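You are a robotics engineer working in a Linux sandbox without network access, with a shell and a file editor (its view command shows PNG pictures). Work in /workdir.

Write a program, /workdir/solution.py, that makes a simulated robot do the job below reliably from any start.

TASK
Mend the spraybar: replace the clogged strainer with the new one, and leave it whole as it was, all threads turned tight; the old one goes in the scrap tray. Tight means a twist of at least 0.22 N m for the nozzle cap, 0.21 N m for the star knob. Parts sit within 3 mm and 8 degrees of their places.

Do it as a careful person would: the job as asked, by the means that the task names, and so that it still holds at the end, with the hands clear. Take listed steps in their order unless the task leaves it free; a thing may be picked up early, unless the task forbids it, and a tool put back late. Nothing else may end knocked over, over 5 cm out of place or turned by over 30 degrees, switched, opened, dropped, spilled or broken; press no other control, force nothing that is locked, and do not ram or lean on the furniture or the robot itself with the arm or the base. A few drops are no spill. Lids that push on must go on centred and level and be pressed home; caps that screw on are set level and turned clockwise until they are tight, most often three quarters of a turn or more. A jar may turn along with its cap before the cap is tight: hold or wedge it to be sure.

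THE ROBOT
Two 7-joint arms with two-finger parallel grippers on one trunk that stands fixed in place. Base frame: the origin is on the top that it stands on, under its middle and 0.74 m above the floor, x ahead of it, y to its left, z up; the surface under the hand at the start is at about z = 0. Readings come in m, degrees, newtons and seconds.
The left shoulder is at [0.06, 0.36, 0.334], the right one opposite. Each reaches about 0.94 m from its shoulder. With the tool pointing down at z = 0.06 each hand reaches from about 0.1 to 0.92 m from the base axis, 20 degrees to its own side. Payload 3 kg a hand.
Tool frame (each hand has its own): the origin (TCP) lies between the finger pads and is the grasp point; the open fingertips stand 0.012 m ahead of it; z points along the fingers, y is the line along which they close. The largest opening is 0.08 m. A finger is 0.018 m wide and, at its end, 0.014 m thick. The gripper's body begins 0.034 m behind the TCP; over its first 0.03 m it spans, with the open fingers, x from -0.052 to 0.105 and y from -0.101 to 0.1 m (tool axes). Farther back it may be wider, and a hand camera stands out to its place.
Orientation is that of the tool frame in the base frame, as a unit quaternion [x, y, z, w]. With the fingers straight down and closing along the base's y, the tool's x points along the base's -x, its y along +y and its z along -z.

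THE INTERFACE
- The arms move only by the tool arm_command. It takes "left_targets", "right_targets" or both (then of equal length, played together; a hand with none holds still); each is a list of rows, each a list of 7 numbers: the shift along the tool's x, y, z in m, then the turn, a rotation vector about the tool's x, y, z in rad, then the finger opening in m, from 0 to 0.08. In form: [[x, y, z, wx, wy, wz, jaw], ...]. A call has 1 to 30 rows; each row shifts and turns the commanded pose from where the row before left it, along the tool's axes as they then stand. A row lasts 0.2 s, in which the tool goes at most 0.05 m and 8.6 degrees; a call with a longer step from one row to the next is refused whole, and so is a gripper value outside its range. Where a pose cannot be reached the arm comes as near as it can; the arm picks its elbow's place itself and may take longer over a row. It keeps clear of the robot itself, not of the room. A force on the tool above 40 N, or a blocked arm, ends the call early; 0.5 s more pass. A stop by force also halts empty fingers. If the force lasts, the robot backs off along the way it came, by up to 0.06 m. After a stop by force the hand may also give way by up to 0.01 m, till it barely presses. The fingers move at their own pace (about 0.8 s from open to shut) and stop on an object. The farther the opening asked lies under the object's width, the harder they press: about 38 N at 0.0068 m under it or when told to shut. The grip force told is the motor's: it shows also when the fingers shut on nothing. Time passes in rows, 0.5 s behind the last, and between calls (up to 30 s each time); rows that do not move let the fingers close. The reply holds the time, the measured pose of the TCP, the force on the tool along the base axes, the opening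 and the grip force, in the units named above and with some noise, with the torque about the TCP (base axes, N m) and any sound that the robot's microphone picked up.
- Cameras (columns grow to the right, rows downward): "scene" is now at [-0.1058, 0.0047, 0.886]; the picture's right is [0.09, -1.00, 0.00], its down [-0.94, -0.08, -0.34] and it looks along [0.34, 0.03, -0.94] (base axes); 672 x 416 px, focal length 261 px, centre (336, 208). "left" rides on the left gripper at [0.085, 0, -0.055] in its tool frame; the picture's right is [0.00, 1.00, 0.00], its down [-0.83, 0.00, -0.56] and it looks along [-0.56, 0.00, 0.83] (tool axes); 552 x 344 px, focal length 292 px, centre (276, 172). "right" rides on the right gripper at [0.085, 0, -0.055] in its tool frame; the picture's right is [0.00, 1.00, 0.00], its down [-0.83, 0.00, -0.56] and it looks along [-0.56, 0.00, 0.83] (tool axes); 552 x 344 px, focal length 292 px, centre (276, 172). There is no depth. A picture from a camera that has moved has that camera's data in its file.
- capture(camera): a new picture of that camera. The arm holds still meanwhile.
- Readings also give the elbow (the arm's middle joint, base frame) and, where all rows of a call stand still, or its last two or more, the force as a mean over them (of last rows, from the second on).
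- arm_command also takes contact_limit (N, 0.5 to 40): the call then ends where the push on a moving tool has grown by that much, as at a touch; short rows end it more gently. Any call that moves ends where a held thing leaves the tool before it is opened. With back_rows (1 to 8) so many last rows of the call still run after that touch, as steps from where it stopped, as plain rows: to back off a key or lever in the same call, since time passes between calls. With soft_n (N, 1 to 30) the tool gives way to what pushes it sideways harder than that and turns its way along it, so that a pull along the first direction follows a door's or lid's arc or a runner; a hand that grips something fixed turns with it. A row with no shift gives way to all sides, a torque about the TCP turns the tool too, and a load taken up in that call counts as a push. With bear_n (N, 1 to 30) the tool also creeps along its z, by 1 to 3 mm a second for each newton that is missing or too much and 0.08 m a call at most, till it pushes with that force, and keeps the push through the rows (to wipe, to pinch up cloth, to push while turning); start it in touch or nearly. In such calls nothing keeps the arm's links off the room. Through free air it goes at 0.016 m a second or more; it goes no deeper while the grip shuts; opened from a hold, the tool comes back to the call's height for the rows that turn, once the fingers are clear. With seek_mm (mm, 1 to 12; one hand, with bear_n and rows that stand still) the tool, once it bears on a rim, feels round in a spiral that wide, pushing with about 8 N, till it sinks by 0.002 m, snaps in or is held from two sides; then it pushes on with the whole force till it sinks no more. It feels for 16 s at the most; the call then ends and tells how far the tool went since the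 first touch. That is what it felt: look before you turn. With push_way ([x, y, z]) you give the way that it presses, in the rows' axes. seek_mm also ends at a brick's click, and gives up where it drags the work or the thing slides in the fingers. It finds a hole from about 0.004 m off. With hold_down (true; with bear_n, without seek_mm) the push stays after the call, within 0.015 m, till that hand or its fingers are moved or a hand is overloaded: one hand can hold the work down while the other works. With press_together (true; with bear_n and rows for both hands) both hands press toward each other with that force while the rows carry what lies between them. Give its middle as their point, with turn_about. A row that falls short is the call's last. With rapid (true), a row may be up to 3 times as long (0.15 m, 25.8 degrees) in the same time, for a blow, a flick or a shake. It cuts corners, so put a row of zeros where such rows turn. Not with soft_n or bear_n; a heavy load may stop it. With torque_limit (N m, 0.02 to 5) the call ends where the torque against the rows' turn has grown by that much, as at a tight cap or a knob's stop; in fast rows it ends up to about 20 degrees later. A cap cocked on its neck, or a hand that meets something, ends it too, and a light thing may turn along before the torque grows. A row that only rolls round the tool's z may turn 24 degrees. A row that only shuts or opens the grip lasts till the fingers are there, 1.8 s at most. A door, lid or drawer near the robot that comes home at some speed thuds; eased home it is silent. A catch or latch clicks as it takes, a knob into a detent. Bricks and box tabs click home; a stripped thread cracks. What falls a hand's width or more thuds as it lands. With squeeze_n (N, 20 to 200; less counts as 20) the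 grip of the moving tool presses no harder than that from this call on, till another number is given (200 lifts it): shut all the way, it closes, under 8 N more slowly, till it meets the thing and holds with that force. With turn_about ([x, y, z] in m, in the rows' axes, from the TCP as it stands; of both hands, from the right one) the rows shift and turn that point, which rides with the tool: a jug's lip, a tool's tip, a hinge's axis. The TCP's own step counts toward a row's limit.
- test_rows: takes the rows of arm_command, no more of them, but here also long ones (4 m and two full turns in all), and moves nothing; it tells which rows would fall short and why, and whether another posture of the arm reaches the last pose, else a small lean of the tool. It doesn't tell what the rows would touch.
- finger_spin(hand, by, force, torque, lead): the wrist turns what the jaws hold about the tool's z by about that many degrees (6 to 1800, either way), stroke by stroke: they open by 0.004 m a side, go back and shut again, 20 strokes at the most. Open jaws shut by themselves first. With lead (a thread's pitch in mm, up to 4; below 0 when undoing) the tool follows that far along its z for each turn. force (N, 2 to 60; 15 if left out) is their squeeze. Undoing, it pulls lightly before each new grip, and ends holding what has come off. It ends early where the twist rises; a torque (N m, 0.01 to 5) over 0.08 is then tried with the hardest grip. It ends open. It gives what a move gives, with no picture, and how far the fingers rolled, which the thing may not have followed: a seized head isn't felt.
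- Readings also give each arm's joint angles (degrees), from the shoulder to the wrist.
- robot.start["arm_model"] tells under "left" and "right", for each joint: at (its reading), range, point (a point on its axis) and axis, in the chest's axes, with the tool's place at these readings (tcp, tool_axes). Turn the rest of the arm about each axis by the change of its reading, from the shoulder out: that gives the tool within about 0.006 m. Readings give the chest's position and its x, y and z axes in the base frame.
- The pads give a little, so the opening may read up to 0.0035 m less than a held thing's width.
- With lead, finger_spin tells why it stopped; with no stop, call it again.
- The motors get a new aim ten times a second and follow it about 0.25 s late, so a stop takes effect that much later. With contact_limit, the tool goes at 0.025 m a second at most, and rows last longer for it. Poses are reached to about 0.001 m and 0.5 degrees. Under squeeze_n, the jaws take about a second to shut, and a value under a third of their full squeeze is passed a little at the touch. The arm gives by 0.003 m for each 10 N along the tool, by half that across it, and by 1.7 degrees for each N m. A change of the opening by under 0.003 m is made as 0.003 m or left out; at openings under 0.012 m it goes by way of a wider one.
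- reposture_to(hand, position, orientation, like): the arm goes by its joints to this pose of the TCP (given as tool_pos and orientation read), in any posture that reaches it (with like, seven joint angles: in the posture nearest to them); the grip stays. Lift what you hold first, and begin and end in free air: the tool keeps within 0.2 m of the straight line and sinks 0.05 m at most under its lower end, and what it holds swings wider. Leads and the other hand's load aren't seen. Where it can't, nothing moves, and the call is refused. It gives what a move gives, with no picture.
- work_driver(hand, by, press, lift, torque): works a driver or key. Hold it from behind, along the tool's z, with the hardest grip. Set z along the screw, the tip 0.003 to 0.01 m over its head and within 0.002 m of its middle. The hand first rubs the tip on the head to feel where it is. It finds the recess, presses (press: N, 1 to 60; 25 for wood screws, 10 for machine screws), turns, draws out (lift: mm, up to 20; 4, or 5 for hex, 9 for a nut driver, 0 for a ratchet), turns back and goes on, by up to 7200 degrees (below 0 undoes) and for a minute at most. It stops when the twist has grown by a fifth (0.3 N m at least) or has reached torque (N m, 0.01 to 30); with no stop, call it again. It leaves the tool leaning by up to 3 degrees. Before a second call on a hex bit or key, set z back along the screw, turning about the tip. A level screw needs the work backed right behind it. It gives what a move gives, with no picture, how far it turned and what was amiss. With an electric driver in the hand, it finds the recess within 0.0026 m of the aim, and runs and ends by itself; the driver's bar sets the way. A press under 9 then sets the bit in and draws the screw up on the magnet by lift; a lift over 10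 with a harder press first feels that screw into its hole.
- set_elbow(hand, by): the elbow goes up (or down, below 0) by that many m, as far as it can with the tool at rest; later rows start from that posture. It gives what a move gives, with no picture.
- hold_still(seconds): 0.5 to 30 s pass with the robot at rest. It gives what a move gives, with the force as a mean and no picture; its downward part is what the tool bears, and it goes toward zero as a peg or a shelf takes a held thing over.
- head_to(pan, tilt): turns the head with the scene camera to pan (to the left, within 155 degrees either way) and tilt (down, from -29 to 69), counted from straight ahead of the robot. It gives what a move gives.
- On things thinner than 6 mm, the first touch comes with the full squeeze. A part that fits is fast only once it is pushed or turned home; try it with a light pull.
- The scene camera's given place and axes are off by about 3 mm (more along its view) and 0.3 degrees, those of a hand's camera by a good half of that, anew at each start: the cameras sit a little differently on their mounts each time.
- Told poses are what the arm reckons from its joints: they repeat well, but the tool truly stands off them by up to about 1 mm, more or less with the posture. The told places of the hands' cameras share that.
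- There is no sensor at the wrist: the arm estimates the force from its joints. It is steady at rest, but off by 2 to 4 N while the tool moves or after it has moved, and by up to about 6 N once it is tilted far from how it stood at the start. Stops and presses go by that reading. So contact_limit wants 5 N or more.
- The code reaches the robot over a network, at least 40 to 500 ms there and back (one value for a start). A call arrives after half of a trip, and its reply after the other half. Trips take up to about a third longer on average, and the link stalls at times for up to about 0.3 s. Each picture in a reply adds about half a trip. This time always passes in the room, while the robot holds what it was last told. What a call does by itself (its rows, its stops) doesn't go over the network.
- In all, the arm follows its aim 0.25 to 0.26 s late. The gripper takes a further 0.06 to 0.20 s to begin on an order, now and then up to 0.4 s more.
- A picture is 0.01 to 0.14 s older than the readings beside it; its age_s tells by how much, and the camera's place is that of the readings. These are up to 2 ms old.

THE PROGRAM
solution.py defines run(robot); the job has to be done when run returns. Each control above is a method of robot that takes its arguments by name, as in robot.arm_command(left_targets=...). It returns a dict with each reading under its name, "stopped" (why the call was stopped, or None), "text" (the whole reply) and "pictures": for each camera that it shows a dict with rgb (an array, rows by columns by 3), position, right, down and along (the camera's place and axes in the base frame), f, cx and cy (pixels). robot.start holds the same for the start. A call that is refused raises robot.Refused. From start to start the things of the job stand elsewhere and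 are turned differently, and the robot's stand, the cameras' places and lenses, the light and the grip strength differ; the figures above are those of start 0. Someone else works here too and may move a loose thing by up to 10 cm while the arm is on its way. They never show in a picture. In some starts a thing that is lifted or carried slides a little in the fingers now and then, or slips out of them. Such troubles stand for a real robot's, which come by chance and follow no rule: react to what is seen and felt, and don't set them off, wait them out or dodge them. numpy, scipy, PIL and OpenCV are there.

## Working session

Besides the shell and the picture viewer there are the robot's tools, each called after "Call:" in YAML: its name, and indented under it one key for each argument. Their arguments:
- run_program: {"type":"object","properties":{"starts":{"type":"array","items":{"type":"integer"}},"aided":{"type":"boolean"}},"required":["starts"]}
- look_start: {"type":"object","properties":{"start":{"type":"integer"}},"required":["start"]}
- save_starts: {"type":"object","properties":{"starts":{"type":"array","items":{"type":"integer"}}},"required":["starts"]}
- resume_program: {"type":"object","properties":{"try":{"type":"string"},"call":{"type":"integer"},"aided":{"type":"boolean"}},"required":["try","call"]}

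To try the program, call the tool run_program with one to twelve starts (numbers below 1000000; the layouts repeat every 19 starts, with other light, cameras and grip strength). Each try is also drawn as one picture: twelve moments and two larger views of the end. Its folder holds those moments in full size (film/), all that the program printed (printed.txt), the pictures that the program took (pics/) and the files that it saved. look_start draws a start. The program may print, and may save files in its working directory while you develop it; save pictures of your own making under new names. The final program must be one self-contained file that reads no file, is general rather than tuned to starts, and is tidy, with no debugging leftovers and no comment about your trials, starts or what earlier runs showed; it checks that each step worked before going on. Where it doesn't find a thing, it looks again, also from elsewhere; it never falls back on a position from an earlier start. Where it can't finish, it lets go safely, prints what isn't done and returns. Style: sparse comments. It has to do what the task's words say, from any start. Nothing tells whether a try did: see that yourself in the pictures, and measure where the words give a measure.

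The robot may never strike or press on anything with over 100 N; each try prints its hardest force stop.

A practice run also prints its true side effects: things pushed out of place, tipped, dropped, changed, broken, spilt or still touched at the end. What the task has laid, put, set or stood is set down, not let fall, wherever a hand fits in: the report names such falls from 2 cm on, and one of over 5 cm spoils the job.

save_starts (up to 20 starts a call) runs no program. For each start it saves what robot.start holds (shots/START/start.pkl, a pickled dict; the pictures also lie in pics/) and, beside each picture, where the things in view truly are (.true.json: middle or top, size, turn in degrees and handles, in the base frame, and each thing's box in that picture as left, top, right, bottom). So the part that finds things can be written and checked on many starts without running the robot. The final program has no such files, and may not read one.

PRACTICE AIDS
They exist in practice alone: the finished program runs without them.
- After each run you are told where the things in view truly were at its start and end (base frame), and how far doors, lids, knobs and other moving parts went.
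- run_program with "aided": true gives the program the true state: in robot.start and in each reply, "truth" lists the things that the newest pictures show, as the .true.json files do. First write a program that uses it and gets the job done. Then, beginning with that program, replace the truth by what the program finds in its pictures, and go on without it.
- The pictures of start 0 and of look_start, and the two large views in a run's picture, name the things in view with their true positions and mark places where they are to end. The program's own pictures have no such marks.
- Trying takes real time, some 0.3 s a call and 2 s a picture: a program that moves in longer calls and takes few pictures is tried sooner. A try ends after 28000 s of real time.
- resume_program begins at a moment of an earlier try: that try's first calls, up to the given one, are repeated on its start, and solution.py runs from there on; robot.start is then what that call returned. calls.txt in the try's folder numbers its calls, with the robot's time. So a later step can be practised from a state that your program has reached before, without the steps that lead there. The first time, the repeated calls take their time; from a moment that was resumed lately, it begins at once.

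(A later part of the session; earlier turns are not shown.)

```bash
cd /workdir && sed -n 1,400p dev/job.py
```

```text
BENCH = lattice(np.arange(6, 66), np.arange(-72, 73), [0]).reshape(60, -1, 3) * 0.01
SURVEY = {'right': (((0.47, -0.38), 10), ((0.30, -0.03), 25)), 'left': (((0.45, 0.45), 12), ((0.29, 0.22), 27))}
MEETING = np.array([0.42, 0.0, 0.41])
TWIST = 0.4


class Lost(Trouble):
    """The part is not in the hand, or not where it was thought to be."""


def looking_at(point, away, R):
    """Where the TCP is when the hand's camera has the point in the middle of its picture."""
    return point - R @ (CAMERA_AT + away * CAMERA_ALONG)


def tightness(gap, least):
    return np.where(gap < least, np.inf, 3 * np.maximum(0, 1 - gap / 0.02) ** 2)


class Job:
    def __init__(self, robot):
        self.arms = [Arm(robot, 'right'), Arm(robot, 'left')]
        self.room = Room(self.arms)
        self.arm = self.held = self.hold = self.bar = self.bar_axes = None
        self.bare, self.decoys = np.zeros(BENCH.shape[:2], bool), []
        self.knobs = [Part('right knob', KNOB), Part('left knob', KNOB)]
        self.guard, self.cap, self.tip = Part('guard', GUARD), Part('cap', CAP), Part('tip', TIP)
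        self.old, self.new = Part('clogged strainer', CLOGGED), Part('new strainer', STRAINER)
        self.tray, self.block = Part('tray', TRAY), Part('block', BLOCK)
        self.room.parts = [*self.knobs, self.guard, self.cap, self.tip, self.old, self.new, self.tray, self.block]

    # Moving about

    def use(self, arm):
        if arm is not self.arm:
            if self.arm:
                self.home()
                self.arm.posture(PARKED_JOINTS)
            self.arm = arm
            arm.posture(READY_JOINTS)

    def home(self):
        if not self.go(*self.arm.ready):
            self.arm.move(np.maximum(self.arm.p, [-1, -1, 0.3]), contact_limit=15)
        self.arm.posture(READY_JOINTS)

    def way(self, p, R, lift=0.0):
        """Poses that lead to `lift` above (p, R), from where the arm can go on down; or None."""
        arm = self.arm
        points = [HAND, fingers(arm.opening if self.held else arm.jaw)]
        if self.held:
            points.append(self.hold.foot + self.held.skin @ self.hold.axes.T)
        ways = self.room.ways(arm, p + lift * UP, R, np.vstack(points), self.room.prisms(arm, [self.held]),
                              0.018 if self.held else 0.04)
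        return next((poses for poses in islice(ways, 3) if arm.can_follow(poses + [(p, R)])), None)

    def go(self, p, R, lift=0.0, jaw=None):
        """Travels to `lift` above the pose; tells whether it got there."""
        arm = self.arm
        if jaw is not None and not self.held:
            arm.jaw = min(0.08, float(jaw))
        for _ in range(2):
            poses = self.way(p, R, lift)
            if poses is None:
                return False
            arrived = arm.follow(poses)
            self.feel_hold()
            if arrived:
                return True
            arm.move(np.maximum(arm.p, [-1, -1, 0.2]), contact_limit=15)
            if arm.knocks > 3:
                raise Trouble(f'the {arm.name} hand keeps running into something')
            arm.posture(arm.chain.inverse(arm.p, arm.R)[0][0])
        return False

    def go_best(self, p, R, costs, lift=0.0, jaws=0.08):
        """Travels to the cheapest of the poses that an arm gets to; gives its index, or None."""
        for arm in sorted(costs, key=lambda arm: costs[arm].min(initial=np.inf)):
            cost = costs[arm].copy()
            for _ in range(min(14, np.isfinite(cost).sum())):
                k = cost.argmin()
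                self.use(arm)
                if self.go(p[k], R[k], lift, np.broadcast_to(jaws, len(p))[k]):
                    return k
                cost += 0.7 * (swing(R, R[k]) < 12)
                cost[k] = np.inf
        return None

    def rate(self, arm, p, R, points, without=(), least=0.003):
        """A cost for each pose, infinite where the hand doesn't fit or reach."""
        cost = tightness(clearance(p, R, points, self.room.prisms(arm, without)), least)
        cost[p[:, 2] + (R[:, 2] @ HAND.T).min(1) < 0.004] = np.inf
        for at in (p, np.maximum(p, [-1, -1, 0.15])):
            fits = np.isfinite(cost)
            if fits.any():
                cost[fits] += self.room.strain(arm, at[fits], R[fits]) / 2
        return cost + 0.6 * (arm is not self.arm)

    # Looking

    def survey(self):
        for arm in self.arms:
            hub, z = arm.chain.shoulder, np.clip(arm.p[2], 0.30, 0.35)
            out = unit((arm.p - hub) * [1, 1, 0])
            arm.follow([(np.r_[(arm.p - 0.03 * out)[:2], z], arm.R), (np.r_[(hub + 0.37 * out)[:2], 0.34], arm.R)], jaw=0.08)
        self.arms[1].posture(PARKED_JOINTS)
        views = []
        for shift in ((0, 0), (-0.03, 0.1), (-0.03, -0.1)):
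            for arm in self.arms:
                if self.arm:
                    self.arm.posture(PARKED_JOINTS)
                self.arm = arm
                arm.posture(READY_JOINTS)
                for place, tilt in SURVEY[arm.name]:
                    arm.move(looking_at(np.r_[np.add(place, shift), 0], 0.54, facing(0, tilt)), facing(0, tilt))
                    views.append(arm.look())
                arm.posture(READY_JOINTS)
            count, middle, yaw = max(map(find_bar, views), key=lambda found: found[0])
            if count > 3.3:
                break
        else:
            raise Trouble('the spraybar was not found')
        self.set_bar(middle, about_z(yaw))
        for knob, x in zip(self.knobs, STUDS):
            knob.assign(middle + x * self.bar_axes[:, 0], self.bar_axes)
        leaflet = find_leaflet(views, middle, self.bar_axes)
        if leaflet:
            self.room.add_leaflet(*leaflet)
        for part in (self.tray, self.block, self.new):
            self.spot(part, views)
        for view in views:
            pixels = view.project(BENCH)
            self.bare |= view.inside(pixels) & (pixels[..., 1] < 245) & (view.lookup(view.saturation, pixels) < 0.15)

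    def set_bar(self, middle, axes):
        self.bar, self.bar_axes = middle, axes
        self.room.add_bar(middle, axes)
        self.guard.assign(middle, axes)

    def lookalikes(self, part):
        """Solids that may show patches of the part's colour."""
        alike = part.kind.colour in ('gold', 'brown')
        prisms = self.room.prisms(without=[part, self.held] if alike else [*self.room.parts, 'bar', 'necks', 'nozzles'])
        ends = [Prism(self.bar + side * (BENCH_HALF + 2) * self.bar_axes[:, 0], 0.04, self.bar_axes, (2, 4)) for side in (-1, 1)]
        return [prism for prism in prisms if not prism.bottom] + ends + self.decoys

    def spot(self, part, views, within=np.inf):
        """Notes where the part rests, if one of the pictures shows it."""
        if part.kind is GUARD:
            match, foot, axes = find_guard(views[0], GUARD_EDGES[part.overturned], part.foot, part.axes, 0.012)
            found = match > 0.53
        else:
            supports = [] if part.kind.length else [
                other.prism()._replace(top=TRAY_FLOOR) if other is self.tray else other.prism()
                for other in (self.guard, self.tray, self.block) if other.foot is not None]
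            misfit, foot, axes = min((find_resting(view, part, within, self.lookalikes(part), supports) for view in views),
                                     key=lambda found: found[0])
            found = misfit < 1.2
            if found and min(axes[2, 2], part.axes[2, 2]) > 0.95 and not part.kind.length:
                axes = about_z(heading(part.axes[:, 0]))
        if found:
            part.foot, part.axes, part.mounted = foot, axes, False
        return found

    def spot_on_seat(self, part, view):
        """Notes how high the part sits on its seat, if the picture shows it there."""
        kind = part.kind
        above = kind.thread or 0.006
        match, foot, _ = refine(view, part, part.seat + above / 2 * UP, self.bar_axes, self.bar_axes,
                                [0.002, 0.002, above / 2 + 0.005, 0])
        found = match > 0.45 and (kind is GUARD or coloured(view, part, foot, self.bar_axes))
        if found:
            part.foot, part.mounted = np.r_[part.seat[:2], foot[2]], True
            if part.axes[2, 2] < 0.99 or kind is GUARD:
                part.axes = self.bar_axes
        return found

    def spot_guard(self, view, point):
        """Notes how the guard lies, if the picture shows it round the point and pictures from other sides agree."""
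        guard = self.guard
        match, foot, axes = find_guard(view, GUARD_EDGES[False], point * [1, 1, 0], about_z(heading(guard.axes[:, 0])), 0.2)
        if match < 0.2:
            return False
        yaw = self.arm.yaw
        views = [view, *filter(None, (self.view_of(foot, 0.32, yaw + side * YAWS[4:12], (0, 15)) for side in (1, -1)))]
        fits = {overturned: gauge_guard(views, overturned, foot, axes) for overturned in GUARD_EDGES}
        overturned = fits[True][0] > fits[False][0]
        match, foot, axes = fits[overturned]
        if match < 0.78:
            return False
        guard.foot, guard.axes, guard.mounted, guard.overturned = foot, axes, False, overturned
        if foot[2] + guard.rise(axes) < 0.008:
            guard.flatten()
        return True

    def view_of(self, point, away, yaws=YAWS, tilts=(0, 15, 30)):
        """A picture of the point from the handiest direction, or None if there is none."""
        turns = lattice(yaws, tilts)
        R = facing(turns[:, 0], turns[:, 1])
        p = looking_at(point, away, R)
        sight = point + np.linspace(0.035 / away, 1, 40)[:, None, None] * (p + R @ CAMERA_AT - point)
        hidden = distance(sight, self.room.prisms(without=[part for part in self.room.parts if not part.mounted])).min(0) < 0.008
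        base = np.where(p[:, 2] > 0.36, np.inf, 2.0 * hidden + 0.5 * (p[:, 2] > 0.3))
        costs = {arm: base + self.rate(arm, p, R, np.vstack([HAND, fingers(0.08)]), least=0.012)
                 + (swing(R, arm.R) / 350 if arm is self.arm else 0.9) for arm in ([self.arm] if self.held else self.arms)}
        return None if self.go_best(p, R, costs) is None else self.arm.look()

    def search(self, part):
        """Looks for a part, from close by its last place first and then farther afield."""
        last = self.bar + 0.2 * self.bar_axes[:, 0] if part.foot is None else part.foot * [1, 1, 0]
        looks = [(last, 0.3, YAWS)] + [(last, 0.33, YAWS[k:k + 4]) for k in range(0, 24, 4)]
        looks += [(self.bar + self.bar_axes @ [x, y, 0], 0.45, YAWS) for y in (0.08, -0.12) for x in (0.3, 0.0, -0.3)]
        by_seat = part.seat is not None and apart(last, part.seat) < 0.03
        for count, (point, away, yaws) in enumerate(looks):
            if by_seat and count in (0, 3):
                view = self.view_of(part.seat + part.kind.height * UP, 0.17, YAWS[count * 4:count * 4 + 12] if count else YAWS)
                if view and self.spot_on_seat(part, view):
                    return
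            view = self.view_of(point, away, yaws)
            within = 0.15 if count < 3 and part.foot is not None else np.inf
            if view and (self.spot_guard(view, point) if part is self.guard else self.spot(part, [view], within)):
                for thing in (self.tray, self.block):
                    self.spot(thing, [view], 0.15)
                return
        raise Trouble(f'the {part.name} was not found')

    def calibrate(self, knob):
        """Finds how the hand's camera sits from pictures of a knob from several sides."""
        arm, top, working = self.arm, knob.foot + KNOB.height * UP, self.arm.told[1]
        views, pixels = [], []
        for offsets in ([0], [-105, -85, -65], [105, 85, 65], [0]):
            R = about_z(offsets) @ working
            p = np.tile(top + (0.024 if views else 0.06) * UP, (len(R), 1))
            cost = self.rate(arm, p, R, HAND, least=0.01) + np.arange(len(R))
            if self.go_best(p, R, {arm: cost}) is not None:
                view = arm.look()
                foot, misfit = find_level(view, knob, top - KNOB.height * UP, 0.02)
                if misfit < 2.0:
                    top = foot + KNOB.height * UP
                    views.append(view)
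                    pixels.append(view.project(top))
        if len(views) < 3:
            return

        def misses(x):
            for view in views:
                view.remount(x[:6])
            seen = [view.project([x[6], x[7], top[2]]) - pixel for view, pixel in zip(views, pixels)]
            return np.r_[np.concatenate(seen) / 0.7, x[:3] / 0.002, x[3:6] / 0.003]
        x = least_squares(misses, np.r_[np.zeros(6), top[:2]], x_scale=0.001, loss='soft_l1').x
        arm.mount = x[:6]
        knob.assign(x[6:], knob.axes)

    # Taking hold

    def placings(self, arm, part, hold, places, yaws):
        """Poses of the tool, and their costs, that put a part so held down at the places; each way of resting in turn."""
        ways = list(rests(part, hold, places[0, 2])) or [(np.inf, facing(0), places[0, 2] + part.kind.grip)]
        cost, lean, z = (np.repeat(column, len(places), 0) for column in zip(*ways))
        R = about_z(np.tile(yaws, len(ways))) @ lean
        p = (np.tile(places, (len(ways), 1)) - R @ hold.foot) * [1, 1, 0] + np.outer(z, UP)
        if part.kind is GUARD and places[0, 2] > 0:
            cost += 4.0 * (R @ hold.axes[:, 0] @ self.bar_axes[:, 0] < 0)
        return p, R, cost + self.rate(arm, p, R, HAND, [part])

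    def goals(self, part, goal):
        """Places, and yaws of the tool there."""
        if goal == 'tray':
            options = lattice([-0.025, 0, 0.025], [-0.015, 0, 0.015], YAWS[::2])
            return self.tray.foot + (options * [1, 1, 0]) @ self.tray.axes.T + TRAY_FLOOR * UP, options[:, 2]
        yaws = heading(self.bar_axes[:, 0]) + (np.array([0.0, 180.0]) if part.kind is GUARD else YAWS)
        return np.tile(part.seat + part.kind.thread * UP, (len(yaws), 1)), yaws

    def onward(self, arm, part, p, R, cost, goal):
        """Adds to the costs of the best grips what it takes to reach the goal with them; the others get infinite."""
        total, known = np.full(len(cost), np.inf), {}
        for k in np.argsort(cost)[:np.isfinite(cost).sum()]:
            hold = clamped(part, part.foot, part.axes, p[k], R[k])
            key = tuple(hold.axes[:, 0 if part.kind is GUARD else 2].round(2))
            if key not in known and cost[k] < total.min() + 1:
                if goal is None:
                    known[key] = min((rest[0] for rest in rests(part, hold, 0.0)), default=np.inf)
                elif goal == 'tray' or hold.lean < part.kind.slant:
                    known[key] = self.placings(arm, part, hold, *self.goals(part, goal))[2].min()
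            total[k] = cost[k] + known.get(key, np.inf)
        return total + 1.5 * (goal == 'seat' and arm is not part.finder)

    def fitting_grips(self, part, tight, failed=()):
        """Poses and openings of the grips that the fingers have room for, and their costs for each arm."""
        p, R, jaw, cost = grips(part, tight)
        cost = cost + sum(2.0 * (swing(R, bad) < 10) for bad in failed)
        prisms, least = self.room.prisms(without=[part]), 0.001 if tight else 0.004
        if not part.mounted:
            cost += tightness(clearance(p, R, fingers(jaw), prisms), least)
        fits = np.flatnonzero(np.isfinite(cost))
        if len(fits) > 600:
            fits = fits[np.argsort(cost[fits] + tightness(clearance(p[fits], R[fits], HAND, prisms), least))[:1500]]
        p, R = p[fits], R[fits]
        return p, R, jaw[fits], {arm: cost[fits] + self.rate(arm, p, R, HAND, [part], least) for arm in self.arms if len(fits)}

    def hover(self, part, goal, failed):
        """Goes over the part; gives the pose and opening for a grip, whether it is tight, and whether it will do for the goal."""
        for tight in (False, True):
            p, R, jaw, costs = self.fitting_grips(part, tight, failed)
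            for aim in dict.fromkeys([None if tight and goal == 'seat' else goal, None]):
                options = {arm: self.onward(arm, part, p, R, cost, aim) for arm, cost in costs.items()}
                k = self.go_best(p, R, options, HOVER, jaw + 0.018 * (not tight))
                if k is not None:
                    return p[k], R[k], jaw[k], tight, aim == goal
        return None

    def prospect(self, part, p, R, goal):
        """What it would cost to take the held part up again for its goal, once it is put down from that pose."""
        part.foot, part.axes = p + R @ self.hold.foot, R @ self.hold.axes
        p, R, _, costs = self.fitting_grips(part, False)
        return min([60.0] + [self.onward(arm, part, p, R, cost, aim).min() + 6 * (aim is None)
                             for arm, cost in costs.items() for aim in (goal, None)])

    def take(self, part, goal, wanted):
        """Grips a part and lifts it clear; tells whether this grip will do for the goal."""
        if part.mounted and part.kind.thread:
            self.unscrew(part)
            return goal is None
        failed, searched = [], False
        for _ in range(14):
            if part.foot is None:
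                self.search(part)
            grip = self.hover(part, goal, failed)
            if grip is None:
                self.make_room(part, wanted)
                continue
            (p, R, jaw, tight, direct), arm, foot, axes = grip, self.arm, part.foot, part.axes
            seen = part.mounted or self.spot(part, [arm.look()], 0.15)
            if not (seen or searched):
                self.search(part)
                searched = True
            elif np.linalg.norm(part.foot - foot) < 0.004 and swing(part.axes, axes) < 9:
                change = about_z(heading((part.axes @ axes.T)[:, 0]))
                if self.grip(part, part.foot + change @ (p - foot), change @ R, jaw):
                    if tight or not part.standing:
                        self.look_at_hold((0.003, 0.0015, 0.005, 12))
                    return direct
                failed.append(R)
                searched = False
                if not seen and len(failed) > 1:
                    self.decoys.append(part.prism())
                if part.mounted or not seen:
                    self.search(part)
        raise Trouble(f'could not grip the {part.name}')

    def grip(self, part, p, R, jaw):
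        """Goes down and shuts the fingers; tells whether they hold the part."""
        arm = self.arm
        arm.move(p + HOVER / 2 * arm.back, R, jaw=jaw)
        if arm.move(p, step=0.004, contact_limit=12):
            arm.settle(p, R)
            arm.move(p, jaw=0.0, squeeze_n=40 if part.kind is GUARD else 25)
            if arm.opening > 0.75 * (part.kind.width if part.standing else min(part.kind.width, part.kind.height)):
                self.grasped(part, clamped(part, part.foot, part.axes, arm.p, arm.R))
                return True
            arm.move(p, jaw=jaw)
        arm.withdraw()
        return False

    def make_room(self, part, wanted):
        """Moves a part that has been put down close by out of the way, or else the part itself."""
        others = [other for other in (*self.knobs, self.guard, self.cap, self.tip, self.new)
                  if other is not part and other.foot is not None and not other.mounted]
        gaps = [distance(part.middle * [1, 1, 0], [other.prism()]) for other in others]
        if not wanted and min(gaps, default=1) < 0.05:
            with suppress(Trouble):
                return self.bring(others[np.argmin(gaps)], None, wanted=part)
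        if self.held or part.mounted or not self.drag(part):
            raise Trouble(f'no hand fits at the {part.name}')

    def drag(self, part):
        """Draws a part into the open with a fingertip on its top; tells whether a hand got there."""
        moves = np.vstack([circle(length, 0.0, 16) for length in (0.06, 0.03)])
        skin = part.foot + part.skin @ part.axes.T
        gaps = distance(skin + np.linspace(0.1, 1, 10)[:, None, None, None] * moves[:, None], self.room.prisms(without=[part]))
        rolling = np.linalg.norm(np.cross(moves, part.axes[:, 2]), axis=1) * (not part.standing)
        merit = (gaps[-1].min(1) + gaps[-1].mean(1)) / 2 - 0.5 * (gaps == 0).mean((0, 2)) - 0.5 * rolling
        p, R, jaw, cost = touches(part)
        points = np.concatenate([np.tile(HAND, (len(p), 1, 1)), fingers(jaw)], 1)
        start = {arm: cost + self.rate(arm, p, R, points, [part], 0.002) for arm in self.arms}
        for move in moves[np.argsort(-merit)[:12]]:
            costs = {arm: cost.copy() for arm, cost in start.items()}
            for arm, cost in costs.items():
                for share in np.linspace(1, 0.25, 4):
                    fits = np.flatnonzero(np.isfinite(cost))
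                    cost[fits] += self.rate(arm, p[fits] + share * move, R[fits], points[fits], [part], 0.002) / 4
            k = self.go_best(p, R, costs, 0.015, jaw)
            if k is not None:
                arm = self.arm
                arm.move(p[k] - 0.004 * UP, step=0.002, contact_limit=8)
                arm.follow([(arm.p - 0.0015 * UP + share * move, R[k]) for share in (0, 1)], step=0.005, contact_limit=20)
                part.foot = part.foot + (arm.p - p[k]) * [1, 1, 0]
                arm.withdraw()
```

```bash
cd /workdir && sed -n 400,771p dev/job.py
```

```text
                arm.withdraw()
                self.search(part)
                return True
        return False

    def grasped(self, part, hold):
        self.held, self.hold = part, hold
        height = self.held_pose()[0][2]
        rise = part.kind.seat + part.kind.entry - height if height > 0.04 else 0.006
        part.mounted = False
        self.arm.shift((max(rise, 0.006) + 0.008) * UP, step=0.008)
        self.feel_hold()

    def held_pose(self):
        return self.arm.p + self.arm.R @ self.hold.foot, self.arm.R @ self.hold.axes

    def feel_hold(self):
        part = self.held
        if part and ('left the tool' in self.arm.reply['text'] or self.arm.opening < 0.5 * min(part.kind.width, part.kind.height)):
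            part.foot, part.axes = self.held_pose()
            part.flatten()
            self.held = None
            raise Lost(f'the {part.name} slipped out')

    def look_at_hold(self, leeway=(0.0015, 0.0015, 0.012, 6)):
        """Notes how the held part has slid and swung in the fingers."""
        arm, part = self.arm, self.held
        across = unit(np.cross(UP, arm.R[:, 1]))
        frame = np.array([across, arm.R[:, 1], np.cross(across, arm.R[:, 1])]).T
        before = self.held_pose()
        match, foot, axes = refine(arm.look(), part, *before, frame, np.multiply(leeway, [1, 1, 1, 0.5 if part.kind is GUARD else 1]))
        if match > 0.45:
            if swing(axes, before[1]) < (1 if part.kind is GUARD else 4):
                foot, axes = foot + (axes - before[1])[:, 2] * part.kind.height / 2, before[1]
            self.hold = clamped(part, foot, axes, arm.p, arm.R)

    def turn_over(self, part):
        """Passes the held guard to the other hand, which takes it from its far side."""
        giver = self.arm
        taker = self.arms[giver is self.arms[0]]
        self.home()
        taker.posture(READY_JOINTS)
        R = {arm: about_x(-90 * arm.chain.side) @ facing(0) for arm in self.arms}
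        arrived = giver.move(MEETING, R[giver], step=0.02)
        self.feel_hold()
        self.look_at_hold()
        foot, axes = self.held_pose()
        foot, axes = foot + GUARD.height * axes[:, 2], axes @ about_x(180)
        p = foot + GUARD.grip * axes[:, 2] + (giver.p[0] - foot[0] - 0.028) * axes[:, 0] / axes[0, 0]
        if arrived and taker.move(p + 0.05 * axes[:, 2], R[taker], step=0.02, jaw=0.075) and taker.move(p, step=0.004, contact_limit=10):
            taker.settle(p, R[taker])
            taker.move(p, jaw=0.0, squeeze_n=40)
            if abs(taker.opening - GUARD.width) < 0.004:
                giver.move(giver.told[0], jaw=0.075)
                giver, taker = taker, giver
                self.arm, self.hold, part.overturned = giver, clamped(part, foot, axes, giver.p, giver.R), False
        taker.move(taker.told[0], jaw=0.075)
        taker.shift(-0.06 * taker.R[:, 2], step=0.01)
        for arm in (taker, giver):
            arm.move(*arm.ready, step=0.02)
        taker.posture(PARKED_JOINTS)
        self.feel_hold()
        giver.posture(READY_JOINTS)

    # Setting down

    def lower(self, part, place, yaw):
        """Lowers the held part onto the place beneath it; tells how far above that it has stopped."""
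        arm = self.arm
        self.look_at_hold()
        p, R, _ = self.placings(arm, part, self.hold, place[None], [yaw])
        p, R = min(zip(p, R), key=lambda pose: swing(pose[1], arm.R))
        arm.settle(np.r_[p[:2], max(arm.told[0][2], p[2] + 0.005)], R)
        if arm.move(p + 0.004 * UP, step=0.0025, contact_limit=8):
            arm.move(p - 0.006 * UP, step=0.0012, contact_limit=8)
        self.feel_hold()
        return arm.p[2] - p[2]

    def let_go(self):
        arm, part = self.arm, self.held
        part.foot, part.axes = self.held_pose()
        self.held, arm.told = None, (arm.p, arm.R)
        arm.move(arm.p, jaw=arm.opening + 0.013)

    def set_down(self, part, place, yaw):
        """Tells whether the place was free and bore the part."""
        if not -0.005 < self.lower(part, place, yaw) < 0.012:
            self.arm.shift(0.02 * UP, step=0.008)
            return False
        self.let_go()
        self.arm.withdraw()
        if part is self.guard:
            part.flatten()
        if not self.spot(part, [self.arm.look()], 0.1):
            self.search(part)
        return True

    def free_places(self, part, wanted, relay):
        """Places for the held part on bare bench, well apart from the rest, with yaws of the tool and costs."""
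        places = BENCH[::2, ::2].reshape(-1, 3)
        places = places[np.abs(apart(places, self.arm.chain.shoulder) - 0.5) < 0.27]
        turns = wrap(YAWS[::2])
        yaws = self.arm.yaw + turns
        shape = part.skin[::2] if part.kind is GUARD else circle(part.kind.radius + 0.005, 0.0, 8)
        points = places[:, None, None] + shape @ about_z(yaws).transpose(0, 2, 1)
        cells = np.rint((points - BENCH[0, 0])[..., :2] / 0.01).astype(int).clip(0, np.array(self.bare.shape) - 1)
        room = distance(points, self.room.prisms(without=[part]), 0.07).min(2)
        loose = [other for other in self.room.parts if other is not part and other.foot is not None and not other.mounted]
        inland = np.abs((places - self.bar) @ self.bar_axes[:, 0]) < BENCH_HALF - 0.2
        good = self.bare[cells[..., 0], cells[..., 1]].all(2) & (room > 0.02) & inland[:, None]
        for other in loose:
            good &= distance(points, [other.prism()]).min(2) > (0.09 if other in (self.new, wanted) else 0.04)
        cost = 6 * apart(places, self.arm.p if relay or part.seat is None else part.seat)[:, None] + 14 * (0.07 - room)
        cost = np.where(good, cost + np.abs(turns) / (60 if part.kind is GUARD else 600), np.inf)
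        best = np.argsort(cost.min(1))[:good.any(1).sum()]
        best = np.r_[best[:150], best[150::6]]
        places, yaws, cost = np.repeat(places[best], len(yaws), 0), np.tile(yaws, len(best)), cost[best]
        if relay and len(best):
            regrips = [self.rate(arm, places + part.kind.grip * UP, facing(yaws), HAND, [part], 0.006) + 0.5 * (arm is not part.finder)
                       for arm in self.arms]
            cost += np.min(regrips, 0).reshape(cost.shape).min(1, keepdims=True)
        return places, yaws, cost.ravel()

    def park(self, part, wanted=None, relay=None):
        """Puts the held part down on the bench, away from the wanted one; on a relay to a goal, where a better grip can be had."""
        places, yaws, cost = self.free_places(part, wanted, relay)
        if len(places):
            p, R, strain = self.placings(self.arm, part, self.hold, places, yaws)
            at = np.arange(len(p)) % len(places)
            cost, options = cost[at] + strain, []
            for _ in range(40):
                k = cost.argmin()
                if np.isinf(cost[k]) or len(options) == 6:
                    break
                poses = self.way(p[k], R[k], 0.016)
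                if poses:
                    after = self.prospect(part, p[k], R[k], relay) if relay else 0.0
                    options.append((cost[k] + after + 8 * max(point[2] for point, _ in poses), k))
                cost[(apart(places, places[at[k]])[at] < 0.07) & ((swing(R, R[k]) < 70) | bool(poses))] = np.inf
            for _, k in sorted(options):
                if self.go(p[k], R[k], 0.016) and self.set_down(part, places[at[k]], yaws[at[k]]):
                    return
        raise Trouble(f'no room for the {part.name}')

    def in_tray(self, part):
        floor = self.tray.prism()
        return distance(part.middle * [1, 1, 0], [floor._replace(half=np.subtract(floor.half, 0.005))]) == 0

    def discard(self, part):
        """Sets the held part down in the tray; tells whether it has."""
        for _ in range(3):
            places, yaws = self.goals(part, 'tray')
            p, R, cost = self.placings(self.arm, part, self.hold, places, yaws)
            k = self.go_best(p, R, {self.arm: cost + 15 * np.resize(apart(places, self.tray.foot), len(p))}, 0.06)
            if k is None:
                return False
            expected = self.tray.foot
            if not self.spot(self.tray, [self.arm.look()], 0.15):
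                self.search(self.tray)
            elif apart(self.tray.foot, expected) < 0.01:
                self.arm.move(p[k] + 0.016 * UP, step=0.015)
                self.feel_hold()
                return self.set_down(part, places[k % len(places)], yaws[k % len(places)])
        return False

    def seat(self, part):
        """Lowers the held part into its place on the bar, feeling for the way in if it catches; tells whether it is in."""
        arm, kind = self.arm, part.kind
        places, yaws = self.goals(part, 'seat')
        p, R, cost = self.placings(arm, part, self.hold, places, yaws)
        lift = kind.entry - kind.thread + 0.014
        k = self.go_best(p, R, {arm: cost + 0.3 * np.abs(R[:, :, 0] @ self.bar_axes[:, 0]) + swing(R, arm.R) / 1000}, lift)
        if k is None:
            return False

        def caught():
            self.look_at_hold()
            return self.held_pose()[0][2] > places[k, 2] + kind.short
        if self.lower(part, places[k], yaws[k]) > kind.short and caught():
            arm.follow([arm.told], rest=2, bear_n=8, seek_mm=4, push_way=(arm.told[1].T @ -UP).tolist())
            arm.told = arm.p, arm.R
            self.feel_hold()
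            if caught() and kind is not KNOB:
                arm.shift(lift * UP, step=0.008)
                return False
        part.mounted = True
        return True

    def bring(self, part, goal, wanted=None):
        """Takes a part to its goal: 'seat', 'tray', or None for a free place on the bench."""
        for _ in range(14):
            try:
                direct = self.take(part, goal, wanted)
                if goal is None:
                    return self.park(part, wanted)
                if direct and part.overturned:
                    self.turn_over(part)
                if not (direct and not part.overturned and (self.seat(part) if goal == 'seat' else self.discard(part))):
                    self.park(part, relay=goal)
            except Lost as trouble:
                print(trouble)
                self.arm.move(np.maximum(self.arm.p + 0.03 * UP, [-1, -1, 0.1]), jaw=0.08, step=0.02)
                self.search(part)
                if goal is None and part.foot[2] < (0 if part is self.guard else part.rise(part.axes)) + 0.002:
                    return None
                if part is self.cap and goal and not part.mounted and not self.is_home(self.tip):
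                    self.fit(self.tip)
                if goal == 'tray':
                    continue
            if part.mounted if goal == 'seat' else goal == 'tray' and self.in_tray(part):
                return None
        raise Trouble(f'could not bring the {part.name} to its place')

    # Threads

    def upright_over(self, part, lift):
        """Brings the handiest arm, fingers down and open, over the part's seat, turned so that the wrist has room to roll."""
        R = facing(heading(self.bar_axes[:, 0]) + YAWS)
        p = np.tile(part.foot + part.kind.grip * UP, (len(R), 1))
        costs = {}
        for arm in self.arms:
            cost = self.rate(arm, p, R, HAND, [part])
            costs[arm] = cost + sum(np.roll(cost.clip(0, 5), k) for k in range(-3, 4)) / 3
            costs[arm] -= 2.0 * (arm is part.finder or (part.kind is KNOB and arm.mount is None))
        if self.go_best(p, R, costs, lift) is None:
            raise Trouble(f'the {part.name} is out of reach')

    def straddle(self, part):
        """Puts the open fingers round a threaded part on the bar, on its axis."""
        kind = part.kind
        self.upright_over(part, 0.06 if kind is KNOB else 0.03)
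        arm, R = self.arm, self.arm.told[1]
        if part.finder is None:
            part.finder = arm
            if arm.mount is None and kind is KNOB:
                self.calibrate(part)
            else:
                for lift in (0.06, 0.026) if kind is KNOB else (0.03,):
                    self.go(part.seat + kind.grip * UP, R, lift)
                    place, misfit = find_level(arm.look(), part, part.seat, 0.02 if kind is KNOB else 0.008)
                    if misfit < 2:
                        part.assign(place, part.axes)
        self.go(part.foot + kind.grip * UP, R, 0.026, kind.width + 0.016)
        arm.settle(part.foot + kind.grip * UP, R)

    def screw(self, part, way, until, **options):
        """Turns a part up (-1) or down (1) its thread, keeping the hand on its axis; tells whether it came to the end."""
        arm, kind = self.arm, part.kind
        gone = 0.0
        while gone < 2.2 * kind.thread:
            reply = arm.spin(by=way * 1080, lead=way * kind.pitch, **options)
            if until in reply['text']:
                return True
            gone += max(abs(reply['fingers rolled']), 180) / 360 * kind.pitch / 1000
            height = min(gone, kind.thread) if way < 0 else max(kind.thread - gone, 0.002)
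            arm.settle(part.seat + (kind.grip + height) * UP, facing(arm.yaw))
        return False

    def unscrew(self, part):
        self.straddle(part)
        arm = self.arm
        if not self.screw(part, -1, 'come off', force=30, torque=1.0):
            raise Trouble(f'the {part.name} does not come off')
        self.grasped(part, clamped(part, arm.p - part.kind.grip * UP, part.axes, arm.p, arm.R))

    def tighten(self, part):
        """Tells whether the twist rose to the torque."""
        if self.hold.lean > 3 or abs(self.hold.foot[2] - part.kind.grip) > 0.004:
            self.let_go()
            part.foot = np.r_[part.seat[:2], part.foot[2]]
            self.arm.withdraw()
        if not self.held:
            self.straddle(part)
        self.held = None
        return self.screw(part, 1, 'torque asked', force=25, torque=TWIST)

    # The job

    def find_clogged(self):
        for x in (0.0, 0.08, -0.08):
            view = self.view_of(self.bar + self.bar_axes @ [x, 0, 0.05], 0.3)
            if view:
                tag = (view.on_level(np.argwhere(view.mask('orange'))[:, ::-1], 0.048) - self.bar) @ self.bar_axes
                along = tag[(np.abs(tag[:, 1]) < 0.035), 0]
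                votes = (np.abs(along[:, None] - NOZZLES) < 0.04).sum(0)
                if votes.max() > 40 and votes.max() > 0.7 * votes.sum():
                    if self.new.foot is None:
                        self.spot(self.new, [view])
                    return NOZZLES[votes.argmax()]
        raise Trouble('the tag on the clogged nozzle was not found')

    def remove_guard(self):
        right, left = (knob.seat * [1, 1, 0] for knob in self.knobs)
        self.set_bar((left + right) / 2, about_z(heading(left - right)))
        self.bring(self.guard, None)
        self.guard.finder = self.arm

    def remove_cap(self):
        x = self.find_clogged()
        self.room.add_bar(self.bar, self.bar_axes, opened=x)
        for part in (self.cap, self.tip, self.old):
            part.assign(self.bar + x * self.bar_axes[:, 0], self.bar_axes)
        self.bring(self.cap, None)
        for part in (self.tip, self.old, self.new):
            part.assign(self.cap.seat, self.bar_axes, mounted=part is not self.new)
            part.finder = self.cap.finder

    def discard_old(self):
        if self.tray.foot is None:
            self.search(self.tray)
        try:
            self.bring(self.old, 'tray')
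        except Trouble:
            if self.held or not self.in_tray(self.old):
                raise

    def is_home(self, part):
        """Looks, twice if need be, whether the part is all the way down on its seat."""
        for view in (self.arm.look, partial(self.view_of, part.seat + part.kind.height * UP, 0.16, tilts=(0,))):
            view = view()
            if view and self.spot_on_seat(part, view) and part.foot[2] < part.seat[2] + 0.003:
                part.foot = part.seat
                return True
        self.search(part)
        return part.mounted and part.foot[2] < part.seat[2] + 0.003

    def fit(self, part):
        """Puts a part back on the bar and makes sure that it is home, and tight if it has a thread."""
        for _ in range(4):
            self.bring(part, 'seat')
            tight = self.tighten(part) if part.kind.thread else True
            if self.held:
                self.let_go()
            self.arm.move(np.maximum(self.arm.told[0], [-1, -1, part.seat[2] + part.kind.grip + HOVER]), step=0.012)
            if self.is_home(part) and tight:
                return
        raise Trouble(f'the {part.name} does not go home')

    def steps(self):
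        return [('find the spraybar', self.survey),
                *((f'take off the {knob.name}', partial(self.bring, knob, None)) for knob in self.knobs),
                ('take off the guard', self.remove_guard),
                ('take off the cap', self.remove_cap),
                ('take out the tip', partial(self.bring, self.tip, None)),
                ('put the clogged strainer in the tray', self.discard_old),
                *((f'fit the {part.name}', partial(self.fit, part))
                  for part in (self.new, self.tip, self.cap, self.guard, *self.knobs[::-1]))]

    def stand_down(self):
        """Puts down whatever is in the hand and moves clear."""
        with suppress(Trouble):
            if self.held:
                self.park(self.held)
        if self.held:
            self.arm.move(self.arm.p * [1, 1, 0], step=0.004, contact_limit=8)
            self.let_go()
            self.arm.withdraw()
        if self.arm:
            self.home()


def run(robot):
    job = Job(robot)
    steps = job.steps()
    try:
        while steps:
            steps[0][1]()
            steps.pop(0)
    except (Trouble, robot.Refused) as trouble:
        print(f'Stopped: {trouble}. Not done:', '; '.join(name for name, _ in steps))
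    with suppress(Trouble, robot.Refused):
        job.stand_down()
```

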